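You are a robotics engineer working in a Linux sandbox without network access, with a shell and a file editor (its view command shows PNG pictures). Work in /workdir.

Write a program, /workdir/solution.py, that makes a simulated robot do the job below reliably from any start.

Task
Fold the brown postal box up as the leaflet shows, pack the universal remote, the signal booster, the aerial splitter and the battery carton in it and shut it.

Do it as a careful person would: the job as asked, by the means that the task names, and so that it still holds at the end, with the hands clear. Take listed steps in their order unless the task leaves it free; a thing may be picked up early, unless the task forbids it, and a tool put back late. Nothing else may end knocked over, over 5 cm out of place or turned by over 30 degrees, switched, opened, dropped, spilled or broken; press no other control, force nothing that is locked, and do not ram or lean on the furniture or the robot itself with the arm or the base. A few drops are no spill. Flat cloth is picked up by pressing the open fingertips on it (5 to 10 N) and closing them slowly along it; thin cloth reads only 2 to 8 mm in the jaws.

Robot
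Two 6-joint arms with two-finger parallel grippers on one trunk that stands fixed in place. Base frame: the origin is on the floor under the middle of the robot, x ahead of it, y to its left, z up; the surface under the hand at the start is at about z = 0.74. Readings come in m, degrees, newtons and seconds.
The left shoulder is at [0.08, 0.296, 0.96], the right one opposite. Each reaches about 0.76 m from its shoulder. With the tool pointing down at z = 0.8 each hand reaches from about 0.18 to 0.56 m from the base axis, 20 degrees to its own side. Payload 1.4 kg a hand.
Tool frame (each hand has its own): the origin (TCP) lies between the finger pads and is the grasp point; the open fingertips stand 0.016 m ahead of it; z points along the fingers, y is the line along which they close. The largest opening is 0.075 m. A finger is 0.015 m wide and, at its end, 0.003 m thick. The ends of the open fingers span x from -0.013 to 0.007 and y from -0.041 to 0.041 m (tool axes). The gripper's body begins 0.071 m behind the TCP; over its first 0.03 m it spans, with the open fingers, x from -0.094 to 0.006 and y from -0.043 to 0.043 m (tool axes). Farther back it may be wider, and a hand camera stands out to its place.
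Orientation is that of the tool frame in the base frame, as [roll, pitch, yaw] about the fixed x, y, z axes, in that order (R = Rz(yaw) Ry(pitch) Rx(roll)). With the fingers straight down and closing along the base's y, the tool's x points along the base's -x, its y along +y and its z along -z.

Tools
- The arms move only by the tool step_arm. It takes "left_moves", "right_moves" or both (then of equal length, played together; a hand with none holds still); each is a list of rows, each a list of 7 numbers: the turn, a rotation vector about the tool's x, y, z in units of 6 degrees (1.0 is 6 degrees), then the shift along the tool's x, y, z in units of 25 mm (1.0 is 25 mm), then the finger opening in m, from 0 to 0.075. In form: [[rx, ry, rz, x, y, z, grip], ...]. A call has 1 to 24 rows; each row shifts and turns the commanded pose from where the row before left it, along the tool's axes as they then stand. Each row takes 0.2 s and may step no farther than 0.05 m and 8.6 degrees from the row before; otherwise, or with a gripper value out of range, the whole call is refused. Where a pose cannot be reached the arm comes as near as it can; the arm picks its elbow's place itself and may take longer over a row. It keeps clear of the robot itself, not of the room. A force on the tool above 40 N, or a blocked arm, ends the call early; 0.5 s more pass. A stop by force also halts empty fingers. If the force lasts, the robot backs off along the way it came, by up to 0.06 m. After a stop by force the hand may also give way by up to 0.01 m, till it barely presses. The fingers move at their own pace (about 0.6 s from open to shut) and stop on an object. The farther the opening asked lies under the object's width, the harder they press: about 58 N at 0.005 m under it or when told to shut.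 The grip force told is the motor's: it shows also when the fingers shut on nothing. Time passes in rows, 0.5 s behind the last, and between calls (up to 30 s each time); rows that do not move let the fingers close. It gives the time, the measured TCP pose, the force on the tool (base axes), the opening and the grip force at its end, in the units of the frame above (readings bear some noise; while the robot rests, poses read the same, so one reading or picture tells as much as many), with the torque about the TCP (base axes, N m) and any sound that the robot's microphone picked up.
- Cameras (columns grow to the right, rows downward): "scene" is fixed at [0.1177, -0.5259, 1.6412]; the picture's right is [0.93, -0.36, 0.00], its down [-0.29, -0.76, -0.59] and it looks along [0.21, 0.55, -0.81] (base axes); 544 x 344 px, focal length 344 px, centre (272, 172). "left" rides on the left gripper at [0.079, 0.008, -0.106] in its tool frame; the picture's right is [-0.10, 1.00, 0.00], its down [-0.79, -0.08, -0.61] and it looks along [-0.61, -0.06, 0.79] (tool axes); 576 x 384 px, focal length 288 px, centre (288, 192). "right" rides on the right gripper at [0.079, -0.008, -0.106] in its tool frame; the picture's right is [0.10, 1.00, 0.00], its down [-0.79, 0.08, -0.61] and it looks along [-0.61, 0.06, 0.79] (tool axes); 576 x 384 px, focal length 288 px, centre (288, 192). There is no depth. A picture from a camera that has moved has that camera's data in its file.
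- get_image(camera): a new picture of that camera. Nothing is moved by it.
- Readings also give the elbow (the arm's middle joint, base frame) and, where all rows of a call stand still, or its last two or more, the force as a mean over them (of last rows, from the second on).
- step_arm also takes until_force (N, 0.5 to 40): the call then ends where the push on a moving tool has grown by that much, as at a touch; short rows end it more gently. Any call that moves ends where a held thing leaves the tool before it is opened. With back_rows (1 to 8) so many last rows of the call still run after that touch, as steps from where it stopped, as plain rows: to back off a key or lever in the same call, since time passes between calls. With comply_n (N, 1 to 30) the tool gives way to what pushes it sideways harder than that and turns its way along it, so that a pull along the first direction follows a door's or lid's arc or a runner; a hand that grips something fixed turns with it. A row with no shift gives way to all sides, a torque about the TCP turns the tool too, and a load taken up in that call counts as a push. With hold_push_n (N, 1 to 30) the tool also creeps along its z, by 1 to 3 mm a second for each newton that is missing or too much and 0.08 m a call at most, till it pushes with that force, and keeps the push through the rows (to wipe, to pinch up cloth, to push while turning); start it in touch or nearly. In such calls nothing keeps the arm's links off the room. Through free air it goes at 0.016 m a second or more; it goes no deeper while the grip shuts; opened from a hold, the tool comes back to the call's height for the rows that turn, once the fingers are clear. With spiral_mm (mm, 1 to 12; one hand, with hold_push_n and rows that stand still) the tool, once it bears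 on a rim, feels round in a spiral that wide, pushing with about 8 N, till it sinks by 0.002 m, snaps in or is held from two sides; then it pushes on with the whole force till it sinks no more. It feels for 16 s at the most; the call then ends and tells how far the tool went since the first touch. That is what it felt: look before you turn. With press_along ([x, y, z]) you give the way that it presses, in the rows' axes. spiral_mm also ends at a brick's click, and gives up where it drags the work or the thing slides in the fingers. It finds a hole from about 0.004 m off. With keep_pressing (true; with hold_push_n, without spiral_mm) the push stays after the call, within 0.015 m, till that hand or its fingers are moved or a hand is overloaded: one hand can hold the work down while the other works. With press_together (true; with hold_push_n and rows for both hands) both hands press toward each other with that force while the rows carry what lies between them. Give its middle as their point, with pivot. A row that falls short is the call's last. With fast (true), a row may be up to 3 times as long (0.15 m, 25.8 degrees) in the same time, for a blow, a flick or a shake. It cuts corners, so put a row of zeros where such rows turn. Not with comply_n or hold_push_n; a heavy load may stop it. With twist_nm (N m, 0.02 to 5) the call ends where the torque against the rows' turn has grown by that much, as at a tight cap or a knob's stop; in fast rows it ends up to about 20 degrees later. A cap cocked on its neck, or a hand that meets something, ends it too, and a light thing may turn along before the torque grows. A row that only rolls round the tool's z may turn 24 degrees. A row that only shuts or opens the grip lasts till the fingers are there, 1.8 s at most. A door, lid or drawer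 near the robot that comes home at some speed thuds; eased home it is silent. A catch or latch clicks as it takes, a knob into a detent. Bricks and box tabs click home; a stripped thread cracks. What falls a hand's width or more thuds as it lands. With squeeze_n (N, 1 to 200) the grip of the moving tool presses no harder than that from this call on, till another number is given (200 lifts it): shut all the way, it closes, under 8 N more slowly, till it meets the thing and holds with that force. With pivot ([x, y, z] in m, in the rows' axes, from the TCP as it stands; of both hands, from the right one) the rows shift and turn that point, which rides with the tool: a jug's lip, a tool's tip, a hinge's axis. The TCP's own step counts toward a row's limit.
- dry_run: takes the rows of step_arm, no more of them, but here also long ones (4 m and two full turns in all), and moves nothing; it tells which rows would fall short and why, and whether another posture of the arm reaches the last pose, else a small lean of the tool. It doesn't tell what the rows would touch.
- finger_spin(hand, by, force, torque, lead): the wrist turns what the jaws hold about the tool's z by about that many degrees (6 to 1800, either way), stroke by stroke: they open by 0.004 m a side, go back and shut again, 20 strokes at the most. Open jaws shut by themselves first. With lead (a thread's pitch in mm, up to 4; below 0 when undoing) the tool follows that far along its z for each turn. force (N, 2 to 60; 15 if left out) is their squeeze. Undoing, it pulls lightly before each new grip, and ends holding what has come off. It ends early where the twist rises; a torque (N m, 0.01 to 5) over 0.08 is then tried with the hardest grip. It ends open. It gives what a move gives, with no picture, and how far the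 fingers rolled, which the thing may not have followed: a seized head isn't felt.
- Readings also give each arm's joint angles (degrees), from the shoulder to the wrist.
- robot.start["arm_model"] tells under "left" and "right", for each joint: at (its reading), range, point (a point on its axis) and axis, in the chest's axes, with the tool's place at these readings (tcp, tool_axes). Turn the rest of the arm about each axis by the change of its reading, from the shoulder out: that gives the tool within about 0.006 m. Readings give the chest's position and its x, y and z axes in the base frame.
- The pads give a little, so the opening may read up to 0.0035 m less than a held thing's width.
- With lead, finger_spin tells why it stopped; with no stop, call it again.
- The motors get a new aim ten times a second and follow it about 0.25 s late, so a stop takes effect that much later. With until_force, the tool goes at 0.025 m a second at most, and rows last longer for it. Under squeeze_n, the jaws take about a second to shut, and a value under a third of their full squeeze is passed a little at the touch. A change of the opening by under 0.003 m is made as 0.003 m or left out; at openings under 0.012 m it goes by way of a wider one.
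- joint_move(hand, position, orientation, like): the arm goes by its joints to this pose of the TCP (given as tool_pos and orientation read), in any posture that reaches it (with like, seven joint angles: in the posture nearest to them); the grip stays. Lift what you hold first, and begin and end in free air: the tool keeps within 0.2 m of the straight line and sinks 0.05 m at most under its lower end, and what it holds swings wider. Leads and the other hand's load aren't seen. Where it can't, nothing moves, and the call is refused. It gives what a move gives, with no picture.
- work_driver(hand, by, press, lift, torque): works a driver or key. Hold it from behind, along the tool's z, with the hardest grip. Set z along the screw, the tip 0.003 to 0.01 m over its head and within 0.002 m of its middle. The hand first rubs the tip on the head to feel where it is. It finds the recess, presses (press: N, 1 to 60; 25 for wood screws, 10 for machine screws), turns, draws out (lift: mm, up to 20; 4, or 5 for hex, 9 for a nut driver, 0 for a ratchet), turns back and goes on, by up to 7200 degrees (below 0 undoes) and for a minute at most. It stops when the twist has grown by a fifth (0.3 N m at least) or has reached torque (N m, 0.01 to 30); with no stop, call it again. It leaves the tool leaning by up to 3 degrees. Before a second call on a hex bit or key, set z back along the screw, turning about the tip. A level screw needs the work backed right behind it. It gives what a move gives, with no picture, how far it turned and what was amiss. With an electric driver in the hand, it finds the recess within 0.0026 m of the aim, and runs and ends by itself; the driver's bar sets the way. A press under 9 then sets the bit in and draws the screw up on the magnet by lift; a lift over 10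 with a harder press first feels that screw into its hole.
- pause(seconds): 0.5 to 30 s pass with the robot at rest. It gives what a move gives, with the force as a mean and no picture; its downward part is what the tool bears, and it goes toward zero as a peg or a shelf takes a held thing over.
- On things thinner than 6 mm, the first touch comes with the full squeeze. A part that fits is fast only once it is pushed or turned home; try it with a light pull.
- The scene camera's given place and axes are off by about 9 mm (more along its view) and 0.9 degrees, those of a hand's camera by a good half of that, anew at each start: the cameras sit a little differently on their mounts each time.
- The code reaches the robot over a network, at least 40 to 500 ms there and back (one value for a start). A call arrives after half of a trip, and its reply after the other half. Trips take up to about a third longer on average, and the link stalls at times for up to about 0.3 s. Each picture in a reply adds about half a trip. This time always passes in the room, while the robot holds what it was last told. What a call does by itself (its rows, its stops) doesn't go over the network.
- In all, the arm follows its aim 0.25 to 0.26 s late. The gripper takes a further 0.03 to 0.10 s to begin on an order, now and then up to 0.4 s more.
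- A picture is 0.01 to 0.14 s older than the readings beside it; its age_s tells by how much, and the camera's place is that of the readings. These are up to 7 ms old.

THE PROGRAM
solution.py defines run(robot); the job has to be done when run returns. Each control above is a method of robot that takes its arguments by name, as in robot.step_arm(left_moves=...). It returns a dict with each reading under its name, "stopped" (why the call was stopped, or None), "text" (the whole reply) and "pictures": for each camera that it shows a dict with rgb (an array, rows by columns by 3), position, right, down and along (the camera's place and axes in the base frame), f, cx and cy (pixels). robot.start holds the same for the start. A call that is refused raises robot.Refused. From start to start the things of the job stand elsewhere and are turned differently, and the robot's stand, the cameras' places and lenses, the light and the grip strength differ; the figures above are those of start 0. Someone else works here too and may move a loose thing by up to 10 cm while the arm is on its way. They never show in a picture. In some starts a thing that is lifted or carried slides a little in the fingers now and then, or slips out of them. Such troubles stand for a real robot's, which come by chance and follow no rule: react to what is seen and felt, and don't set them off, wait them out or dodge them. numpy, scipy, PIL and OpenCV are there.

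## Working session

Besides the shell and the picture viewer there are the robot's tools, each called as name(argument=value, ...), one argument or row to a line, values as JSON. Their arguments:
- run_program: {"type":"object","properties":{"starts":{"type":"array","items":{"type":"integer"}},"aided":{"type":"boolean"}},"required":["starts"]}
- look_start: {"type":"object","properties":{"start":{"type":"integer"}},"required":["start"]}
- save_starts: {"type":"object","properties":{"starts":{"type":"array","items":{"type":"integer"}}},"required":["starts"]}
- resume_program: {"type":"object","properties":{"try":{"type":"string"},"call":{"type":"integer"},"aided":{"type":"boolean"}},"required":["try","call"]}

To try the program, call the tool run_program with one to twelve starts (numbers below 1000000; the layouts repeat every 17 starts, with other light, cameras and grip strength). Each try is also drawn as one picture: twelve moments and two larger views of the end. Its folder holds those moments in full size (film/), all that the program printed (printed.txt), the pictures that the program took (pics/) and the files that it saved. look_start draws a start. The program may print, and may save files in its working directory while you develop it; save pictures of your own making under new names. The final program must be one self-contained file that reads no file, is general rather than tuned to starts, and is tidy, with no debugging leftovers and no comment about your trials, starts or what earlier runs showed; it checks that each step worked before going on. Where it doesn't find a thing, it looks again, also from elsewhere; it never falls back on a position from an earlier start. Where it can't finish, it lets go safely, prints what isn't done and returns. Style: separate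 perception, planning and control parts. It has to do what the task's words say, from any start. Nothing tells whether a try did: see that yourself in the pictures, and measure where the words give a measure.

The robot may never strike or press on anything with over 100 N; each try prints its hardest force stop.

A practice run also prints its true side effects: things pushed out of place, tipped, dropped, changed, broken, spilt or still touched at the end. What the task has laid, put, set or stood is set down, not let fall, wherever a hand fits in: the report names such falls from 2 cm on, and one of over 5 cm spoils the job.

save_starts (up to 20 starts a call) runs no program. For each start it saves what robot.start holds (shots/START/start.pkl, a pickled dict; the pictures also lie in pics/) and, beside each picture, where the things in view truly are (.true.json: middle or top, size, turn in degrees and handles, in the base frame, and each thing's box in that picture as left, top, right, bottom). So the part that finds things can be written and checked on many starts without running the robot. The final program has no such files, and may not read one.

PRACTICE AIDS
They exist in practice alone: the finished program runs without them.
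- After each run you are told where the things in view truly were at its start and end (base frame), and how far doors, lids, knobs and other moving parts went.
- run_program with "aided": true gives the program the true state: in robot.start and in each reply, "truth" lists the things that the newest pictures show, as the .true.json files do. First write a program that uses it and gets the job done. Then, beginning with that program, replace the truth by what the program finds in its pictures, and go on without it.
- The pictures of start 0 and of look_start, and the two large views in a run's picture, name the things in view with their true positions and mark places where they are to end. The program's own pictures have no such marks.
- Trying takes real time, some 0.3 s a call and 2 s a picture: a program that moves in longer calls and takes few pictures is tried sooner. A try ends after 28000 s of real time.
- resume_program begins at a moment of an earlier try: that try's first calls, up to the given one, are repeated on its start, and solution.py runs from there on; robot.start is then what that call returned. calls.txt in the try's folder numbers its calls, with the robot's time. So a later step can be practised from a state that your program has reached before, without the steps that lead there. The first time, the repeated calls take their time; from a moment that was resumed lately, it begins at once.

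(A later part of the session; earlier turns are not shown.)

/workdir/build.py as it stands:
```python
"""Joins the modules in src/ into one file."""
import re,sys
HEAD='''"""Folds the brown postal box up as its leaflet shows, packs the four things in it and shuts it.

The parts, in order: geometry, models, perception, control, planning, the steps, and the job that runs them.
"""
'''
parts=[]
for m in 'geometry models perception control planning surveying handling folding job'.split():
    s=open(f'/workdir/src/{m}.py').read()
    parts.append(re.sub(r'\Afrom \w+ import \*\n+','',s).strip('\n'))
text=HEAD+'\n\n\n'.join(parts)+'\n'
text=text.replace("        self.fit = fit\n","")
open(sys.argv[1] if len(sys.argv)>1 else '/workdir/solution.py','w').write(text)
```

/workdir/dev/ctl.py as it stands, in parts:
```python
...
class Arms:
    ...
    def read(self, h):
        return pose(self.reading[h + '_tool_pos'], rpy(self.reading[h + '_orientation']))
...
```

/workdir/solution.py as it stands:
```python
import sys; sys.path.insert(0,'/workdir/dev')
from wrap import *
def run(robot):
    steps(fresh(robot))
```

run_program(
  starts=[100,101,102,103,104,105],
  aided=true,
)

```text
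start 100: the program ran to its end; ended at 986 s after 531 calls; force stops 0; side effects: none; picture: runs/140_start100/film.png
truly, at the start (base frame, m): brown postal box middle [0.413, 0.112, 0.741], turned 155.0 degrees; universal remote middle [0.285, 0.492, 0.749], turned -180.0 degrees; brown postal box inside top [0.412, 0.111, 0.743], turned 155.0 degrees; signal booster middle [0.303, -0.401, 0.751], turned 35.0 degrees; aerial splitter middle [0.413, -0.323, 0.748], turned -12.0 degrees; brown postal box lid middle [0.327, -0.076, 0.741], turned to 0.0 degrees (shut 90.0, open 0.0); brown postal box right front ear middle [0.344, 0.263, 0.741], turned to -0.0 degrees (shut 90.0, open 0.0); brown postal box right side middle [0.299, 0.165, 0.741], turned to 0.0 degrees (shut 90.0, open 0.0); brown postal box lid flap middle [0.286, -0.164, 0.741], turned to 0.0 degrees (shut 90.0, open 0.0); brown postal box back wall middle [0.369, 0.016, 0.741], turned to -0.0 degrees (shut 90.0, open 0.0); brown postal box right lid wing middle [0.22, -0.03, 0.741], turned to 0.0 degrees (shut 90.0, open 0.0); brown postal box left lid wing middle [0.431, -0.127, 0.741], turned to 0.0 degrees (shut 90.0, open 0.0); brown postal box front wall middle [0.458, 0.209, 0.741], turned to -0.0 degrees (shut 90.0, open 0.0); brown postal box wall top middle [0.469, 0.234, 0.741], turned to -0.0 degrees (shut 90.0, open 0.0); brown postal box inner wall middle [0.481, 0.259, 0.741], turned to -0.0 degrees (shut 90.0, open 0.0); brown postal box right back ear middle [0.255, 0.069, 0.741], turned to 0.0 degrees (shut 90.0, open 0.0)
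truly, at the end (base frame, m): brown postal box middle [0.402, 0.033, 0.741], turned 178.0 degrees; universal remote middle [0.405, 0.065, 0.752], turned 88.0 degrees; brown postal box inside top [0.402, 0.031, 0.743], turned 178.0 degrees; battery carton middle [0.381, 0.005, 0.751], turned 177.0 degrees; brown postal box wall top middle [0.405, 0.111, 0.79], turned to 93.2 degrees (shut 90.0, open 0.0); brown postal box front wall middle [0.406, 0.115, 0.766], turned to 89.4 degrees (shut 90.0, open 0.0); brown postal box inner wall middle [0.405, 0.107, 0.766], turned to 86.0 degrees (shut 90.0, open 0.0); brown postal box lid flap middle [0.405, 0.103, 0.767], turned to 85.9 degrees (shut 90.0, open 0.0); brown postal box right side middle [0.301, 0.037, 0.766], turned to 90.3 degrees (shut 90.0, open 0.0); brown postal box lid middle [0.402, 0.026, 0.789], turned to 93.8 degrees (shut 90.0, open 0.0); brown postal box back wall middle [0.398, -0.05, 0.766], turned to 87.5 degrees (shut 90.0, open 0.0); brown postal box left side middle [0.504, 0.028, 0.766], turned to 89.6 degrees (shut 90.0, open 0.0)
truly, parts that move: brown postal box lid turns from 90 (shut) to 0 (open) degrees: 0 at the start, -2.8 to 93.8 on the way, 93.8 at the end; brown postal box right front ear turns from 90 (shut) to 0 (open) degrees: -0 at the start, -68.9 to 158.1 on the way, 89.6 at the end; brown postal box right side turns from 90 (shut) to 0 (open) degrees: 0 at the start, 0 to 158 on the way, 90.3 at the end; brown postal box lid flap turns from 90 (shut) to 0 (open) degrees: 0 at the start, 0 to 125.5 on the way, 85.9 at the end; brown postal box back wall turns from 90 (shut) to 0 (open) degrees: -0 at the start, -0 to 90.5 on the way, 87.5 at the end; brown postal box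 right lid wing turns from 90 (shut) to 0 (open) degrees: 0 at the start, 0 to 164.3 on the way, 90.7 at the end; brown postal box left lid wing turns from 90 (shut) to 0 (open) degrees: 0 at the start, 0 to 172 on the way, 96.4 at the end; brown postal box front wall turns from 90 (shut) to 0 (open) degrees: -0 at the start, -0.1 to 90.6 on the way, 89.4 at the end
OK 18 [] fear+=90 side+=90 flap=86 rim=93 front=89 inner=86 wing-=96 lid=94 bear+=90 wing+=91 back=88 side-=90 fear-=90 bear-=89

start 101: the program ran to its end; ended at 896 s after 536 calls; force stops 0; side effects: none; picture: runs/140_start101/film.png
truly, at the start (base frame, m): brown postal box middle [0.477, 0.02, 0.741], turned -155.0 degrees; universal remote middle [0.419, 0.284, 0.749], turned -83.0 degrees; brown postal box inside top [0.478, 0.018, 0.743], turned -155.0 degrees; signal booster middle [0.662, -0.392, 0.751], turned 103.0 degrees; aerial splitter middle [0.515, -0.357, 0.748], turned -169.0 degrees; battery carton middle [0.57, 0.285, 0.748], turned -81.0 degrees; brown postal box right back ear middle [0.408, -0.13, 0.741], turned to 0.0 degrees (shut 90.0, open 0.0); brown postal box right side middle [0.363, -0.034, 0.741], turned to 0.0 degrees (shut 90.0, open 0.0); brown postal box right front ear middle [0.317, 0.063, 0.741], turned to -0.0 degrees (shut 90.0, open 0.0); brown postal box inner wall middle [0.408, 0.166, 0.741], turned to -0.0 degrees (shut 90.0, open 0.0); brown postal box wall top middle [0.42, 0.141, 0.741], turned to -0.0 degrees (shut 90.0, open 0.0); brown postal box right lid wing middle [0.462, -0.22, 0.741], turned to 0.0 degrees (shut 90.0, open 0.0); brown postal box front wall middle [0.431, 0.116, 0.741], turned to -0.0 degrees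 (shut 90.0, open 0.0); brown postal box back wall middle [0.523, -0.076, 0.741], turned to -0.0 degrees (shut 90.0, open 0.0); brown postal box lid middle [0.566, -0.167, 0.741], turned to 0.0 degrees (shut 90.0, open 0.0); brown postal box left front ear middle [0.545, 0.171, 0.741], turned to -0.0 degrees (shut 90.0, open 0.0)
truly, at the end (base frame, m): brown postal box middle [0.402, 0.054, 0.741], turned -177.0 degrees; universal remote middle [0.401, 0.085, 0.752], turned -87.0 degrees; brown postal box inside top [0.402, 0.053, 0.743], turned -177.0 degrees; brown postal box wall top middle [0.397, 0.133, 0.79], turned to 91.0 degrees (shut 90.0, open 0.0); brown postal box front wall middle [0.397, 0.136, 0.766], turned to 89.4 degrees (shut 90.0, open 0.0); brown postal box lid flap middle [0.398, 0.125, 0.767], turned to 86.5 degrees (shut 90.0, open 0.0); brown postal box right back ear middle [0.333, -0.028, 0.766], turned to 89.4 degrees (shut 90.0, open 0.0); brown postal box right side middle [0.3, 0.048, 0.766], turned to 89.6 degrees (shut 90.0, open 0.0); brown postal box back wall middle [0.407, -0.028, 0.766], turned to 87.8 degrees (shut 90.0, open 0.0); brown postal box lid middle [0.402, 0.048, 0.789], turned to 93.3 degrees (shut 90.0, open 0.0); brown postal box left side middle [0.503, 0.06, 0.766], turned to 89.4 degrees (shut 90.0, open 0.0)
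truly, parts that move: brown postal box right back ear turns from 90 (shut) to 0 (open) degrees: 0 at the start, -68.6 to 166.4 on the way, 89.4 at the end; brown postal box right side turns from 90 (shut) to 0 (open) degrees: 0 at the start, 0 to 157.9 on the way, 89.6 at the end; brown postal box right front ear turns from 90 (shut) to 0 (open) degrees: -0 at the start, -68.6 to 158.7 on the way, 89.6 at the end; brown postal box inner wall turns from 90 (shut) to 0 (open) degrees: -0 at the start, -0.7 to 109.5 on the way, 88.2 at the end; brown postal box wall top turns from 90 (shut) to 0 (open) degrees: -0 at the start, -0 to 97.7 on the way, 91 at the end; brown postal box right lid wing turns from 90 (shut) to 0 (open) degrees: 0 at the start, 0 to 166.2 on the way, 91.1 at the end; brown postal box front wall turns from 90 (shut) to 0 (open) degrees: -0 at the start, -0.1 to 90.8 on the way, 89.4 at the end; brown postal box back wall turns from 90 (shut) to 0 (open) degrees: -0 at the start, -0 to 90.6 on the way, 87.8 at the end
OK 18 [] wing+=91 inner=88 bear+=89 rim=91 front=89 fear+=90 side+=90 fear-=90 lid=93 flap=86 back=88 side-=89 bear-=89 wing-=96

start 102: the program ran to its end; ended at 1001 s after 552 calls; force stops 0; side effects: none; picture: runs/140_start102/film.png
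truly, at the start (base frame, m): brown postal box middle [0.321, 0.082, 0.741], turned -177.0 degrees; universal remote middle [0.435, 0.46, 0.749], turned -163.0 degrees; brown postal box inside top [0.321, 0.081, 0.743], turned -177.0 degrees; signal booster middle [0.614, -0.173, 0.751], turned -76.0 degrees; aerial splitter middle [0.363, -0.322, 0.748], turned 140.0 degrees; battery carton middle [0.243, 0.437, 0.748], turned -157.0 degrees; brown postal box inner wall middle [0.312, 0.244, 0.741], turned to -0.0 degrees (shut 90.0, open 0.0); brown postal box lid flap middle [0.337, -0.221, 0.741], turned to 0.0 degrees (shut 90.0, open 0.0); brown postal box wall top middle [0.314, 0.216, 0.741], turned to -0.0 degrees (shut 90.0, open 0.0); brown postal box front wall middle [0.315, 0.188, 0.741], turned to -0.0 degrees (shut 90.0, open 0.0); brown postal box right front ear middle [0.189, 0.183, 0.741], turned to -0.0 degrees (shut 90.0, open 0.0); brown postal box left front ear middle [0.441, 0.196, 0.741], turned to -0.0 degrees (shut 90.0, open 0.0); brown postal box right side middle [0.195, 0.075, 0.741], turned to 0.0 degrees (shut 90.0, open 0.0); brown postal box right lid wing middle [0.217, -0.134, 0.741], turned to 0.0 degrees (shut 90.0, open 0.0); brown postal box lid middle [0.332, -0.125, 0.741], turned to 0.0 degrees (shut 90.0, open 0.0); brown postal box left side middle [0.447, 0.089, 0.741], turned to 0.0 degrees (shut 90.0, open 0.0)
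truly, at the end (base frame, m): brown postal box middle [0.4, 0.043, 0.741], turned -180.0 degrees; universal remote middle [0.402, 0.076, 0.752], turned 90.0 degrees; brown postal box inside top [0.4, 0.042, 0.743], turned -180.0 degrees; aerial splitter middle [0.337, 0.019, 0.751], turned 90.0 degrees; battery carton middle [0.381, 0.018, 0.751], turned 179.0 degrees; brown postal box wall top middle [0.4, 0.122, 0.791], turned to 90.1 degrees (shut 90.0, open 0.0); brown postal box front wall middle [0.4, 0.125, 0.766], turned to 89.4 degrees (shut 90.0, open 0.0); brown postal box inner wall middle [0.4, 0.118, 0.766], turned to 89.1 degrees (shut 90.0, open 0.0); brown postal box lid flap middle [0.4, 0.114, 0.768], turned to 86.3 degrees (shut 90.0, open 0.0); brown postal box right side middle [0.299, 0.043, 0.766], turned to 89.4 degrees (shut 90.0, open 0.0); brown postal box right lid wing middle [0.304, 0.039, 0.77], turned to 90.8 degrees (shut 90.0, open 0.0); brown postal box lid middle [0.4, 0.036, 0.789], turned to 93.4 degrees (shut 90.0, open 0.0); brown postal box back wall middle [0.401, -0.039, 0.766], turned to 87.5 degrees (shut 90.0, open 0.0); brown postal box left side middle [0.502, 0.044, 0.766], turned to 89.4 degrees (shut 90.0, open 0.0)
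truly, parts that move: brown postal box inner wall turns from 90 (shut) to 0 (open) degrees: -0 at the start, -0 to 110.8 on the way, 89.1 at the end; brown postal box lid flap turns from 90 (shut) to 0 (open) degrees: 0 at the start, 0 to 119.5 on the way, 86.3 at the end; brown postal box wall top turns from 90 (shut) to 0 (open) degrees: -0 at the start, -0 to 90.2 on the way, 90.1 at the end; brown postal box front wall turns from 90 (shut) to 0 (open) degrees: -0 at the start, -0.1 to 90.9 on the way, 89.4 at the end; brown postal box right front ear turns from 90 (shut) to 0 (open) degrees: -0 at the start, -68.1 to 151.2 on the way, 89.6 at the end; brown postal box left front ear turns from 90 (shut) to 0 (open) degrees: -0 at the start, -46.4 to 165 on the way, 89.6 at the end; brown postal box right side turns from 90 (shut) to 0 (open) degrees: 0 at the start, -0.1 to 157.7 on the way, 89.4 at the end; brown postal box right lid wing turns from 90 (shut) to 0 (open) degrees: 0 at the start, 0 to 169.4 on the way, 90.8 at the end
OK 18 [] inner=89 rim=90 flap=86 front=89 fear+=90 fear-=90 lid=93 wing+=91 wing-=96 side+=89 back=88 side-=89 bear+=89 bear-=89

start 103: the program ran to its end; ended at 1032 s after 505 calls; force stops 0; side effects: none; picture: runs/140_start103/film.png
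truly, at the start (base frame, m): brown postal box middle [0.376, 0.072, 0.741], turned 159.0 degrees; universal remote middle [0.28, 0.308, 0.749], turned 118.0 degrees; brown postal box inside top [0.375, 0.07, 0.743], turned 159.0 degrees; signal booster middle [0.454, -0.416, 0.751], turned 97.0 degrees; aerial splitter middle [0.278, -0.353, 0.748], turned 133.0 degrees; battery carton middle [0.478, 0.362, 0.748], turned -97.0 degrees; brown postal box lid middle [0.301, -0.121, 0.741], turned to 0.0 degrees (shut 90.0, open 0.0); brown postal box right side middle [0.258, 0.118, 0.741], turned to 0.0 degrees (shut 90.0, open 0.0); brown postal box lid flap middle [0.266, -0.211, 0.741], turned to 0.0 degrees (shut 90.0, open 0.0); brown postal box right front ear middle [0.297, 0.218, 0.741], turned to -0.0 degrees (shut 90.0, open 0.0); brown postal box left lid wing middle [0.408, -0.166, 0.741], turned to 0.0 degrees (shut 90.0, open 0.0); brown postal box front wall middle [0.414, 0.171, 0.741], turned to -0.0 degrees (shut 90.0, open 0.0); brown postal box back wall middle [0.337, -0.027, 0.741], turned to -0.0 degrees (shut 90.0, open 0.0); brown postal box right lid wing middle [0.192, -0.082, 0.741], turned to 0.0 degrees (shut 90.0, open 0.0); brown postal box wall top middle [0.425, 0.197, 0.741], turned to -0.0 degrees (shut 90.0, open 0.0); brown postal box right back ear middle [0.22, 0.019, 0.741], turned to 0.0 degrees (shut 90.0, open 0.0)
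truly, at the end (base frame, m): brown postal box middle [0.399, 0.051, 0.741], turned 180.0 degrees; universal remote middle [0.394, 0.083, 0.752], turned 90.0 degrees; brown postal box wall top middle [0.4, 0.13, 0.79], turned to 91.7 degrees (shut 90.0, open 0.0); brown postal box front wall middle [0.4, 0.133, 0.766], turned to 89.4 degrees (shut 90.0, open 0.0); brown postal box inner wall middle [0.4, 0.126, 0.766], turned to 87.5 degrees (shut 90.0, open 0.0); brown postal box lid flap middle [0.4, 0.121, 0.768], turned to 86.3 degrees (shut 90.0, open 0.0); brown postal box right side middle [0.298, 0.052, 0.766], turned to 89.4 degrees (shut 90.0, open 0.0); brown postal box right lid wing middle [0.303, 0.048, 0.77], turned to 90.7 degrees (shut 90.0, open 0.0); brown postal box back wall middle [0.399, -0.031, 0.766], turned to 87.5 degrees (shut 90.0, open 0.0); brown postal box lid middle [0.399, 0.044, 0.789], turned to 93.4 degrees (shut 90.0, open 0.0); brown postal box left side middle [0.501, 0.051, 0.766], turned to 89.4 degrees (shut 90.0, open 0.0)
truly, parts that move: brown postal box lid turns from 90 (shut) to 0 (open) degrees: 0 at the start, -2.8 to 93.4 on the way, 93.4 at the end; brown postal box right side turns from 90 (shut) to 0 (open) degrees: 0 at the start, 0 to 152.8 on the way, 89.4 at the end; brown postal box lid flap turns from 90 (shut) to 0 (open) degrees: 0 at the start, 0 to 125.3 on the way, 86.3 at the end; brown postal box right front ear turns from 90 (shut) to 0 (open) degrees: -0 at the start, -51.3 to 165.2 on the way, 89.6 at the end; brown postal box left lid wing turns from 90 (shut) to 0 (open) degrees: 0 at the start, 0 to 171.6 on the way, 98 at the end; brown postal box front wall turns from 90 (shut) to 0 (open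) degrees: -0 at the start, -0.1 to 90.7 on the way, 89.4 at the end; brown postal box back wall turns from 90 (shut) to 0 (open) degrees: -0 at the start, -0 to 90.5 on the way, 87.5 at the end; brown postal box right lid wing turns from 90 (shut) to 0 (open) degrees: 0 at the start, 0 to 166.4 on the way, 90.7 at the end
OK 18 [] flap=86 fear+=90 inner=88 rim=92 wing-=98 front=89 lid=93 side+=89 wing+=91 bear-=90 back=88 bear+=89 side-=89 fear-=90

start 104: the program ran to its end; ended at 884 s after 537 calls; force stops 0; side effects: none; picture: runs/140_start104/film.png
truly, at the start (base frame, m): brown postal box middle [0.494, -0.02, 0.741], turned 163.0 degrees; universal remote middle [0.619, 0.35, 0.749], turned 53.0 degrees; brown postal box inside top [0.493, -0.021, 0.743], turned 163.0 degrees; signal booster middle [0.547, -0.428, 0.751], turned -12.0 degrees; aerial splitter middle [0.775, -0.311, 0.748], turned -102.0 degrees; battery carton middle [0.389, 0.297, 0.748], turned 36.0 degrees; brown postal box right side middle [0.373, 0.016, 0.741], turned to 0.0 degrees (shut 90.0, open 0.0); brown postal box right front ear middle [0.403, 0.119, 0.741], turned to -0.0 degrees (shut 90.0, open 0.0); brown postal box right back ear middle [0.343, -0.085, 0.741], turned to 0.0 degrees (shut 90.0, open 0.0); brown postal box lid flap middle [0.407, -0.311, 0.741], turned to 0.0 degrees (shut 90.0, open 0.0); brown postal box front wall middle [0.524, 0.082, 0.741], turned to -0.0 degrees (shut 90.0, open 0.0); brown postal box right lid wing middle [0.323, -0.188, 0.741], turned to 0.0 degrees (shut 90.0, open 0.0); brown postal box wall top middle [0.532, 0.109, 0.741], turned to -0.0 degrees (shut 90.0, open 0.0); brown postal box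 back wall middle [0.463, -0.122, 0.741], turned to -0.0 degrees (shut 90.0, open 0.0); brown postal box inner wall middle [0.54, 0.135, 0.741], turned to -0.0 degrees (shut 90.0, open 0.0); brown postal box lid middle [0.435, -0.218, 0.741], turned to 0.0 degrees (shut 90.0, open 0.0)
truly, at the end (base frame, m): brown postal box middle [0.411, 0.024, 0.741], turned -178.0 degrees; universal remote middle [0.419, 0.051, 0.752], turned 88.0 degrees; brown postal box inside top [0.411, 0.022, 0.743], turned -178.0 degrees; aerial splitter middle [0.351, -0.001, 0.751], turned -87.0 degrees; battery carton middle [0.393, -0.01, 0.751], turned 2.0 degrees; brown postal box wall top middle [0.408, 0.102, 0.79], turned to 90.8 degrees (shut 90.0, open 0.0); brown postal box front wall middle [0.408, 0.106, 0.766], turned to 89.4 degrees (shut 90.0, open 0.0); brown postal box lid flap middle [0.408, 0.094, 0.765], turned to 86.2 degrees (shut 90.0, open 0.0); brown postal box back wall middle [0.414, -0.058, 0.766], turned to 88.3 degrees (shut 90.0, open 0.0); brown postal box right side middle [0.309, 0.02, 0.766], turned to 89.6 degrees (shut 90.0, open 0.0); brown postal box lid middle [0.411, 0.017, 0.788], turned to 93.6 degrees (shut 90.0, open 0.0); brown postal box left side middle [0.512, 0.028, 0.766], turned to 89.5 degrees (shut 90.0, open 0.0)
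truly, parts that move: brown postal box right side turns from 90 (shut) to 0 (open) degrees: 0 at the start, 0 to 158.3 on the way, 89.6 at the end; brown postal box right front ear turns from 90 (shut) to 0 (open) degrees: -0 at the start, -70 to 156.3 on the way, 89.6 at the end; brown postal box right back ear turns from 90 (shut) to 0 (open) degrees: 0 at the start, -70 to 162.9 on the way, 90 at the end; brown postal box lid flap turns from 90 (shut) to 0 (open) degrees: 0 at the start, -0.1 to 120.8 on the way, 86.2 at the end; brown postal box front wall turns from 90 (shut) to 0 (open) degrees: -0 at the start, -0.1 to 90.8 on the way, 89.4 at the end; brown postal box right lid wing turns from 90 (shut) to 0 (open) degrees: 0 at the start, 0 to 160.9 on the way, 89.6 at the end; brown postal box wall top turns from 90 (shut) to 0 (open) degrees: -0 at the start, -0 to 94.2 on the way, 90.8 at the end; brown postal box back wall turns from 90 (shut) to 0 (open) degrees: -0 at the start, -0 to 90.6 on the way, 88.3 at the end
OK 18 [] flap=86 wing+=90 lid=94 fear+=90 bear+=90 wing-=96 back=88 inner=88 side+=90 rim=91 front=89 bear-=90 side-=90 fear-=90

start 105: the program ran to its end; ended at 1029 s after 531 calls; force stops 0; side effects: none; picture: runs/140_start105/film.png
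truly, at the start (base frame, m): brown postal box middle [0.416, -0.015, 0.741], turned 144.0 degrees; universal remote middle [0.456, 0.324, 0.749], turned 77.0 degrees; brown postal box inside top [0.415, -0.016, 0.743], turned 144.0 degrees; signal booster middle [0.535, -0.367, 0.751], turned -104.0 degrees; aerial splitter middle [0.405, -0.43, 0.748], turned 140.0 degrees; battery carton middle [0.327, 0.412, 0.748], turned -145.0 degrees; brown postal box lid middle [0.294, -0.182, 0.741], turned to -0.0 degrees (shut 90.0, open 0.0); brown postal box back wall middle [0.353, -0.101, 0.741], turned to -0.0 degrees (shut 90.0, open 0.0); brown postal box left lid wing middle [0.385, -0.253, 0.741], turned to 0.0 degrees (shut 90.0, open 0.0); brown postal box left back ear middle [0.455, -0.174, 0.741], turned to 0.0 degrees (shut 90.0, open 0.0); brown postal box right side middle [0.313, 0.059, 0.741], turned to 0.0 degrees (shut 90.0, open 0.0); brown postal box right front ear middle [0.377, 0.146, 0.741], turned to -0.0 degrees (shut 90.0, open 0.0); brown postal box lid flap middle [0.237, -0.26, 0.741], turned to 0.0 degrees (shut 90.0, open 0.0); brown postal box right lid wing middle [0.198, -0.117, 0.741], turned to 0.0 degrees (shut 90.0, open 0.0); brown postal box right back ear middle [0.251, -0.026, 0.741], turned to 0.0 degrees (shut 90.0, open 0.0); brown postal box left side middle [0.518, -0.089, 0.741], turned to 0.0 degrees (shut 90.0, open 0.0)
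truly, at the end (base frame, m): brown postal box middle [0.421, 0.037, 0.741], turned 179.0 degrees; universal remote middle [0.426, 0.067, 0.752], turned 87.0 degrees; brown postal box inside top [0.421, 0.036, 0.743], turned 179.0 degrees; brown postal box wall top middle [0.423, 0.116, 0.79], turned to 91.3 degrees (shut 90.0, open 0.0); brown postal box front wall middle [0.423, 0.119, 0.766], turned to 89.4 degrees (shut 90.0, open 0.0); brown postal box inner wall middle [0.423, 0.112, 0.766], turned to 87.9 degrees (shut 90.0, open 0.0); brown postal box lid flap middle [0.422, 0.108, 0.768], turned to 87.2 degrees (shut 90.0, open 0.0); brown postal box right side middle [0.319, 0.04, 0.766], turned to 89.3 degrees (shut 90.0, open 0.0); brown postal box right lid wing middle [0.324, 0.036, 0.771], turned to 90.6 degrees (shut 90.0, open 0.0); brown postal box back wall middle [0.419, -0.045, 0.766], turned to 88.1 degrees (shut 90.0, open 0.0); brown postal box lid middle [0.421, 0.031, 0.789], turned to 92.7 degrees (shut 90.0, open 0.0); brown postal box left side middle [0.522, 0.035, 0.766], turned to 89.3 degrees (shut 90.0, open 0.0)
truly, parts that move: brown postal box lid turns from 90 (shut) to 0 (open) degrees: -0 at the start, -2.9 to 92.7 on the way, 92.7 at the end; brown postal box back wall turns from 90 (shut) to 0 (open) degrees: -0 at the start, -0 to 90.5 on the way, 88.1 at the end; brown postal box left lid wing turns from 90 (shut) to 0 (open) degrees: 0 at the start, 0 to 172 on the way, 97.1 at the end; brown postal box left back ear turns from 90 (shut) to 0 (open) degrees: 0 at the start, -39.2 to 167.4 on the way, 89.5 at the end; brown postal box right side turns from 90 (shut) to 0 (open) degrees: 0 at the start, 0 to 154.3 on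 the way, 89.3 at the end; brown postal box right front ear turns from 90 (shut) to 0 (open) degrees: -0 at the start, -56.7 to 157 on the way, 89.6 at the end; brown postal box lid flap turns from 90 (shut) to 0 (open) degrees: 0 at the start, 0 to 123.7 on the way, 87.2 at the end; brown postal box right lid wing turns from 90 (shut) to 0 (open) degrees: 0 at the start, 0 to 172 on the way, 90.6 at the end
OK 18 [] flap=87 wing-=97 lid=93 fear+=90 bear-=90 back=88 wing+=91 side+=89 bear+=90 inner=88 front=89 rim=91 side-=89 fear-=90
```

```bash
cd /workdir; python - <<'EOF'
import glob,re,numpy as np,collections
rows=[]
for f in sorted(glob.glob('runs/140_*/log.txt')):
    t=open(f).read()
    for m in re.finditer(r'\[(\d+)\] GAP (\w) ([\d.]+) ([\d.]+) (\d) (\S+)',t):
        rows.append((f[9:17],int(m[1]),m[2],float(m[3]),float(m[4]),int(m[5]),m[6]))
    print(f,'anchors',t.count('ANCHOR'))
d=np.array([r[3] for r in rows if not r[5]]); a=np.array([r[4] for r in rows if not r[5]])
print(len(d),np.percentile(d,[50,90,99,100]),np.percentile(a,[50,90,99,100]))
for r in sorted(rows,key=lambda r:-r[3])[:14]: print(r)
print()
for r in sorted(rows,key=lambda r:-r[4])[:8]: print(r)
print()
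for r in rows:
    if r[5]: print(r)
EOF
```

```text
runs/140_start100/log.txt anchors 4
runs/140_start101/log.txt anchors 2
runs/140_start102/log.txt anchors 1
runs/140_start103/log.txt anchors 0
runs/140_start104/log.txt anchors 0
runs/140_start105/log.txt anchors 2
1297 [ 3.1    5.84   9.508 15.5  ] [0.9 1.8 2.7 4. ]
('start104', 199, 'r', 15.5, 3.5, 0, 'run_there/square_sides/travel')
('start104', 489, 'r', 15.0, 3.0, 0, 'pick_up/reach/travel')
('start100', 228, 'r', 12.4, 3.5, 0, 'run_there/square_sides/travel')
('start104', 482, 'r', 11.7, 2.2, 0, 'fetch/reach/travel')
('start103', 203, 'r', 11.5, 3.1, 0, 'run_there/square_sides/travel')
('start101', 214, 'r', 11.1, 3.2, 0, 'run_there/square_sides/travel')
('start102', 205, 'r', 11.1, 3.2, 0, 'run_there/square_sides/travel')
('start105', 209, 'r', 10.7, 3.2, 0, 'run_there/square_sides/travel')
('start102', 384, 'r', 10.4, 4.0, 0, 'start/lift_edge/travel')
('start104', 533, 'r', 10.4, 1.6, 0, 'stand_by/reach/travel')
('start102', 108, 'r', 10.0, 1.9, 0, 'run_there/raise_side/travel')
('start102', 339, 'r', 9.7, 1.5, 0, 'start/lift_edge/travel')
('start105', 430, 'l', 9.7, 2.5, 0, 'pick_up/reach/travel')
('start103', 145, 'l', 9.5, 2.8, 0, 'run_there/fold_ear/travel')

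('start102', 384, 'r', 10.4, 4.0, 0, 'start/lift_edge/travel')
('start100', 228, 'r', 12.4, 3.5, 0, 'run_there/square_sides/travel')
('start104', 199, 'r', 15.5, 3.5, 0, 'run_there/square_sides/travel')
('start101', 214, 'r', 11.1, 3.2, 0, 'run_there/square_sides/travel')
('start102', 205, 'r', 11.1, 3.2, 0, 'run_there/square_sides/travel')
('start105', 209, 'r', 10.7, 3.2, 0, 'run_there/square_sides/travel')
('start103', 203, 'r', 11.5, 3.1, 0, 'run_there/square_sides/travel')
('start104', 489, 'r', 15.0, 3.0, 0, 'pick_up/reach/travel')

('start100', 294, 'r', 3.0, 1.2, 1, 'stand_by/reach/travel')
('start100', 296, 'l', 3.6, 0.3, 1, 'fold_front/look_over/travel')
('start100', 523, 'l', 4.9, 1.2, 1, 'stand_by/reach/travel')
('start100', 526, 'r', 4.7, 1.5, 1, 'stand_by/reach/travel')
('start101', 280, 'r', 4.3, 1.7, 1, 'stand_by/reach/travel')
('start101', 282, 'l', 2.8, 0.6, 1, 'fold_front/look_over/travel')
('start105', 523, 'l', 2.7, 1.0, 1, 'stand_by/reach/travel')
('start105', 526, 'r', 4.3, 1.2, 1, 'stand_by/reach/travel')
```

```bash
cd /workdir; python build.py && cp solution.py backup/solution_141.py && rm -rf backup/src_141 && cp -r src backup/src_141; awk 'length>120' solution.py | wc -l; wc -l solution.py; python -m pyflakes solution.py 2>&1 | head; python -c "import ast;ast.parse(open('solution.py').read())"; diff solution.py backup/solution_131.py; grep -nE "open\(|pickle|truth|TODO|start [0-9]|run [0-9]" solution.py
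```

```text
0
2347 solution.py
python3.13: No module named pyflakes
854,857c854
<         """Sets anew, by a move of the joints, the pose that the rows go on from. For a hand in free air.
< 
<         That pose is in doubt after a stop, and whenever the tool has come to rest far from where it was told to.
<         """
---
>         """After a stop the rows go on from a pose that is only roughly known; a move by the joints sets it anew."""
859,861d855
<         distance, angle = gap(T, arm.read)
<         if not arm.adrift and distance < 0.016 and angle < 4:
<             return
881c875,876
<             self.anchor(arm)
---
>             if arm.adrift:
>                 self.anchor(arm)
894d888
<         self.anchor(arm)
2317,2318d2310
<     for arm in w.arms.values():
<         arm.adrift = True
```

run_program(
  starts=[254,255,256,257,258,259,260,261,262,263,264,265],
)

```text
start 254: the program ran to its end; ended at 1058 s after 534 calls; force stops 0; side effects: none; picture: runs/141_start254/film.png
truly, at the start (base frame, m): brown postal box middle [0.477, 0.02, 0.741], turned -155.0 degrees; universal remote middle [0.419, 0.284, 0.749], turned -83.0 degrees; brown postal box inside top [0.478, 0.018, 0.743], turned -155.0 degrees; signal booster middle [0.662, -0.392, 0.751], turned 103.0 degrees; aerial splitter middle [0.515, -0.357, 0.748], turned -169.0 degrees; battery carton middle [0.57, 0.285, 0.748], turned -81.0 degrees; brown postal box inner wall middle [0.408, 0.166, 0.741], turned to -0.0 degrees (shut 90.0, open 0.0); brown postal box right back ear middle [0.408, -0.13, 0.741], turned to 0.0 degrees (shut 90.0, open 0.0); brown postal box wall top middle [0.42, 0.141, 0.741], turned to -0.0 degrees (shut 90.0, open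 0.0); brown postal box front wall middle [0.431, 0.116, 0.741], turned to -0.0 degrees (shut 90.0, open 0.0); brown postal box right front ear middle [0.317, 0.063, 0.741], turned to -0.0 degrees (shut 90.0, open 0.0); brown postal box right lid wing middle [0.462, -0.22, 0.741], turned to 0.0 degrees (shut 90.0, open 0.0); brown postal box right side middle [0.363, -0.034, 0.741], turned to 0.0 degrees (shut 90.0, open 0.0); brown postal box back wall middle [0.523, -0.076, 0.741], turned to -0.0 degrees (shut 90.0, open 0.0); brown postal box left front ear middle [0.545, 0.171, 0.741], turned to -0.0 degrees (shut 90.0, open 0.0); brown postal box lid middle [0.566, -0.167, 0.741], turned to 0.0 degrees (shut 90.0, open 0.0)
truly, at the end (base frame, m): brown postal box middle [0.41, 0.053, 0.741], turned -176.0 degrees; universal remote middle [0.408, 0.085, 0.752], turned -88.0 degrees; brown postal box wall top middle [0.405, 0.131, 0.79], turned to 91.5 degrees (shut 90.0, open 0.0); brown postal box front wall middle [0.405, 0.134, 0.766], turned to 89.4 degrees (shut 90.0, open 0.0); brown postal box lid flap middle [0.406, 0.123, 0.776], turned to 88.8 degrees (shut 90.0, open 0.0); brown postal box inner wall middle [0.405, 0.127, 0.766], turned to 87.7 degrees (shut 90.0, open 0.0); brown postal box right side middle [0.309, 0.046, 0.766], turned to 90.2 degrees (shut 90.0, open 0.0); brown postal box lid middle [0.41, 0.045, 0.794], turned to 90.4 degrees (shut 90.0, open 0.0); brown postal box back wall middle [0.415, -0.03, 0.766], turned to 87.3 degrees (shut 90.0, open 0.0); brown postal box left side middle [0.512, 0.059, 0.766], turned to 89.5 degrees (shut 90.0, open 0.0)
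truly, parts that move: brown postal box inner wall turns from 90 (shut) to 0 (open) degrees: -0 at the start, -0 to 109.9 on the way, 87.7 at the end; brown postal box right back ear turns from 90 (shut) to 0 (open) degrees: 0 at the start, -68.3 to 161.2 on the way, 89.4 at the end; brown postal box wall top turns from 90 (shut) to 0 (open) degrees: -0 at the start, -0 to 98 on the way, 91.5 at the end; brown postal box front wall turns from 90 (shut) to 0 (open) degrees: -0 at the start, -0.1 to 90.6 on the way, 89.4 at the end; brown postal box right front ear turns from 90 (shut) to 0 (open) degrees: -0 at the start, -68.3 to 159.8 on the way, 89.6 at the end; brown postal box right lid wing turns from 90 (shut) to 0 (open) degrees: 0 at the start, 0 to 169.6 on the way, 91.7 at the end; brown postal box right side turns from 90 (shut) to 0 (open) degrees: 0 at the start, 0 to 157.8 on the way, 90.2 at the end; brown postal box back wall turns from 90 (shut) to 0 (open) degrees: -0 at the start, -0 to 90.6 on the way, 87.3 at the end
The box is folded, packed and shut.

start 255: the program ran to its end; ended at 967 s after 549 calls; force stops 1, the hardest at 40 N; side effects: none; picture: runs/141_start255/film.png
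truly, at the start (base frame, m): brown postal box middle [0.321, 0.082, 0.741], turned -177.0 degrees; universal remote middle [0.435, 0.46, 0.749], turned -163.0 degrees; brown postal box inside top [0.321, 0.081, 0.743], turned -177.0 degrees; signal booster middle [0.614, -0.173, 0.751], turned -76.0 degrees; aerial splitter middle [0.363, -0.322, 0.748], turned 140.0 degrees; battery carton middle [0.243, 0.437, 0.748], turned -157.0 degrees; brown postal box inner wall middle [0.312, 0.244, 0.741], turned to -0.0 degrees (shut 90.0, open 0.0); brown postal box wall top middle [0.314, 0.216, 0.741], turned to -0.0 degrees (shut 90.0, open 0.0); brown postal box front wall middle [0.315, 0.188, 0.741], turned to -0.0 degrees (shut 90.0, open 0.0); brown postal box back wall middle [0.327, -0.024, 0.741], turned to -0.0 degrees (shut 90.0, open 0.0); brown postal box right back ear middle [0.201, -0.03, 0.741], turned to 0.0 degrees (shut 90.0, open 0.0); brown postal box left front ear middle [0.441, 0.196, 0.741], turned to -0.0 degrees (shut 90.0, open 0.0); brown postal box right front ear middle [0.189, 0.183, 0.741], turned to -0.0 degrees (shut 90.0, open 0.0); brown postal box lid middle [0.332, -0.125, 0.741], turned to 0.0 degrees (shut 90.0, open 0.0); brown postal box right lid wing middle [0.217, -0.134, 0.741], turned to 0.0 degrees (shut 90.0, open 0.0); brown postal box right side middle [0.195, 0.075, 0.741], turned to 0.0 degrees (shut 90.0, open 0.0)
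truly, at the end (base frame, m): brown postal box middle [0.391, 0.041, 0.741], turned -180.0 degrees; universal remote middle [0.391, 0.073, 0.752], turned 90.0 degrees; brown postal box inside top [0.391, 0.039, 0.743], turned -180.0 degrees; aerial splitter middle [0.333, 0.015, 0.751], turned 91.0 degrees; battery carton middle [0.371, 0.013, 0.751], turned -179.0 degrees; brown postal box wall top middle [0.391, 0.119, 0.79], turned to 92.6 degrees (shut 90.0, open 0.0); brown postal box front wall middle [0.391, 0.122, 0.766], turned to 89.4 degrees (shut 90.0, open 0.0); brown postal box inner wall middle [0.391, 0.115, 0.766], turned to 86.6 degrees (shut 90.0, open 0.0); brown postal box lid flap middle [0.391, 0.111, 0.767], turned to 86.1 degrees (shut 90.0, open 0.0); brown postal box right side middle [0.29, 0.04, 0.766], turned to 90.1 degrees (shut 90.0, open 0.0); brown postal box lid middle [0.392, 0.034, 0.789], turned to 93.5 degrees (shut 90.0, open 0.0); brown postal box back wall middle [0.392, -0.042, 0.766], turned to 87.5 degrees (shut 90.0, open 0.0); brown postal box left side middle [0.493, 0.041, 0.766], turned to 89.5 degrees (shut 90.0, open 0.0)
truly, parts that move: brown postal box inner wall turns from 90 (shut) to 0 (open) degrees: -0 at the start, -0 to 109.3 on the way, 86.6 at the end; brown postal box wall top turns from 90 (shut) to 0 (open) degrees: -0 at the start, -0 to 98.1 on the way, 92.6 at the end; brown postal box front wall turns from 90 (shut) to 0 (open) degrees: -0 at the start, -0.1 to 90.7 on the way, 89.4 at the end; brown postal box back wall turns from 90 (shut) to 0 (open) degrees: -0 at the start, -0 to 90.5 on the way, 87.5 at the end; brown postal box right back ear turns from 90 (shut) to 0 (open) degrees: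 0 at the start, -66 to 160.4 on the way, 89.4 at the end; brown postal box left front ear turns from 90 (shut) to 0 (open) degrees: -0 at the start, -47.7 to 160.3 on the way, 89.6 at the end; brown postal box right front ear turns from 90 (shut) to 0 (open) degrees: -0 at the start, -66.1 to 160.8 on the way, 89.6 at the end; brown postal box lid turns from 90 (shut) to 0 (open) degrees: 0 at the start, -2.9 to 93.5 on the way, 93.5 at the end
raising the near side: stopped in row 6 (left hand): the force on the tool passed its limit at 40 N (the readings are from after the stop); the commanded pose is now the measured one
The box is folded, packed and shut.

start 256: the program ran to its end; ended at 926 s after 493 calls; force stops 0; side effects: none; picture: runs/141_start256/film.png
truly, at the start (base frame, m): brown postal box middle [0.376, 0.072, 0.741], turned 159.0 degrees; universal remote middle [0.28, 0.308, 0.749], turned 118.0 degrees; brown postal box inside top [0.375, 0.07, 0.743], turned 159.0 degrees; signal booster middle [0.454, -0.416, 0.751], turned 97.0 degrees; aerial splitter middle [0.278, -0.353, 0.748], turned 133.0 degrees; battery carton middle [0.478, 0.362, 0.748], turned -97.0 degrees; brown postal box left lid wing middle [0.408, -0.166, 0.741], turned to 0.0 degrees (shut 90.0, open 0.0); brown postal box lid middle [0.301, -0.121, 0.741], turned to 0.0 degrees (shut 90.0, open 0.0); brown postal box lid flap middle [0.266, -0.211, 0.741], turned to 0.0 degrees (shut 90.0, open 0.0); brown postal box right front ear middle [0.297, 0.218, 0.741], turned to -0.0 degrees (shut 90.0, open 0.0); brown postal box front wall middle [0.414, 0.171, 0.741], turned to -0.0 degrees (shut 90.0, open 0.0); brown postal box left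 back ear middle [0.455, -0.072, 0.741], turned to 0.0 degrees (shut 90.0, open 0.0); brown postal box wall top middle [0.425, 0.197, 0.741], turned to -0.0 degrees (shut 90.0, open 0.0); brown postal box back wall middle [0.337, -0.027, 0.741], turned to -0.0 degrees (shut 90.0, open 0.0); brown postal box inner wall middle [0.434, 0.222, 0.741], turned to -0.0 degrees (shut 90.0, open 0.0); brown postal box right side middle [0.258, 0.118, 0.741], turned to 0.0 degrees (shut 90.0, open 0.0)
truly, at the end (base frame, m): brown postal box middle [0.404, 0.052, 0.741], turned -180.0 degrees; universal remote middle [0.411, 0.084, 0.752], turned 90.0 degrees; brown postal box inside top [0.404, 0.05, 0.743], turned -180.0 degrees; aerial splitter middle [0.343, 0.028, 0.751], turned 86.0 degrees; battery carton middle [0.386, 0.025, 0.751], turned -179.0 degrees; brown postal box wall top middle [0.403, 0.131, 0.79], turned to 91.9 degrees (shut 90.0, open 0.0); brown postal box front wall middle [0.403, 0.134, 0.766], turned to 89.4 degrees (shut 90.0, open 0.0); brown postal box inner wall middle [0.403, 0.127, 0.766], turned to 87.3 degrees (shut 90.0, open 0.0); brown postal box lid flap middle [0.403, 0.122, 0.768], turned to 86.2 degrees (shut 90.0, open 0.0); brown postal box right side middle [0.302, 0.051, 0.766], turned to 89.9 degrees (shut 90.0, open 0.0); brown postal box lid middle [0.404, 0.045, 0.789], turned to 93.5 degrees (shut 90.0, open 0.0); brown postal box back wall middle [0.405, -0.031, 0.766], turned to 87.5 degrees (shut 90.0, open 0.0); brown postal box left side middle [0.506, 0.053, 0.766], turned to 89.9 degrees (shut 90.0, open 0.0)
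truly, parts that move: brown postal box left lid wing turns from 90 (shut) to 0 (open) degrees: 0 at the start, 0 to 172 on the way, 96.7 at the end; brown postal box lid turns from 90 (shut) to 0 (open) degrees: 0 at the start, -2.9 to 93.5 on the way, 93.5 at the end; brown postal box lid flap turns from 90 (shut) to 0 (open) degrees: 0 at the start, 0 to 123.7 on the way, 86.2 at the end; brown postal box right front ear turns from 90 (shut) to 0 (open) degrees: -0 at the start, -68.3 to 158.3 on the way, 89.6 at the end; brown postal box front wall turns from 90 (shut) to 0 (open) degrees: -0 at the start, -0.1 to 90.5 on the way, 89.4 at the end; brown postal box left back ear turns from 90 (shut) to 0 (open) degrees: 0 at the start, -72.7 to 163.3 on the way, 89.4 at the end; brown postal box wall top turns from 90 (shut) to 0 (open) degrees: -0 at the start, -0 to 98 on the way, 91.9 at the end; brown postal box back wall turns from 90 (shut) to 0 (open) degrees: -0 at the start, -0 to 90.5 on the way, 87.5 at the end
The box is folded, packed and shut.

start 257: the program ran to its end; ended at 863 s after 508 calls; force stops 0; side effects: none; picture: runs/141_start257/film.png
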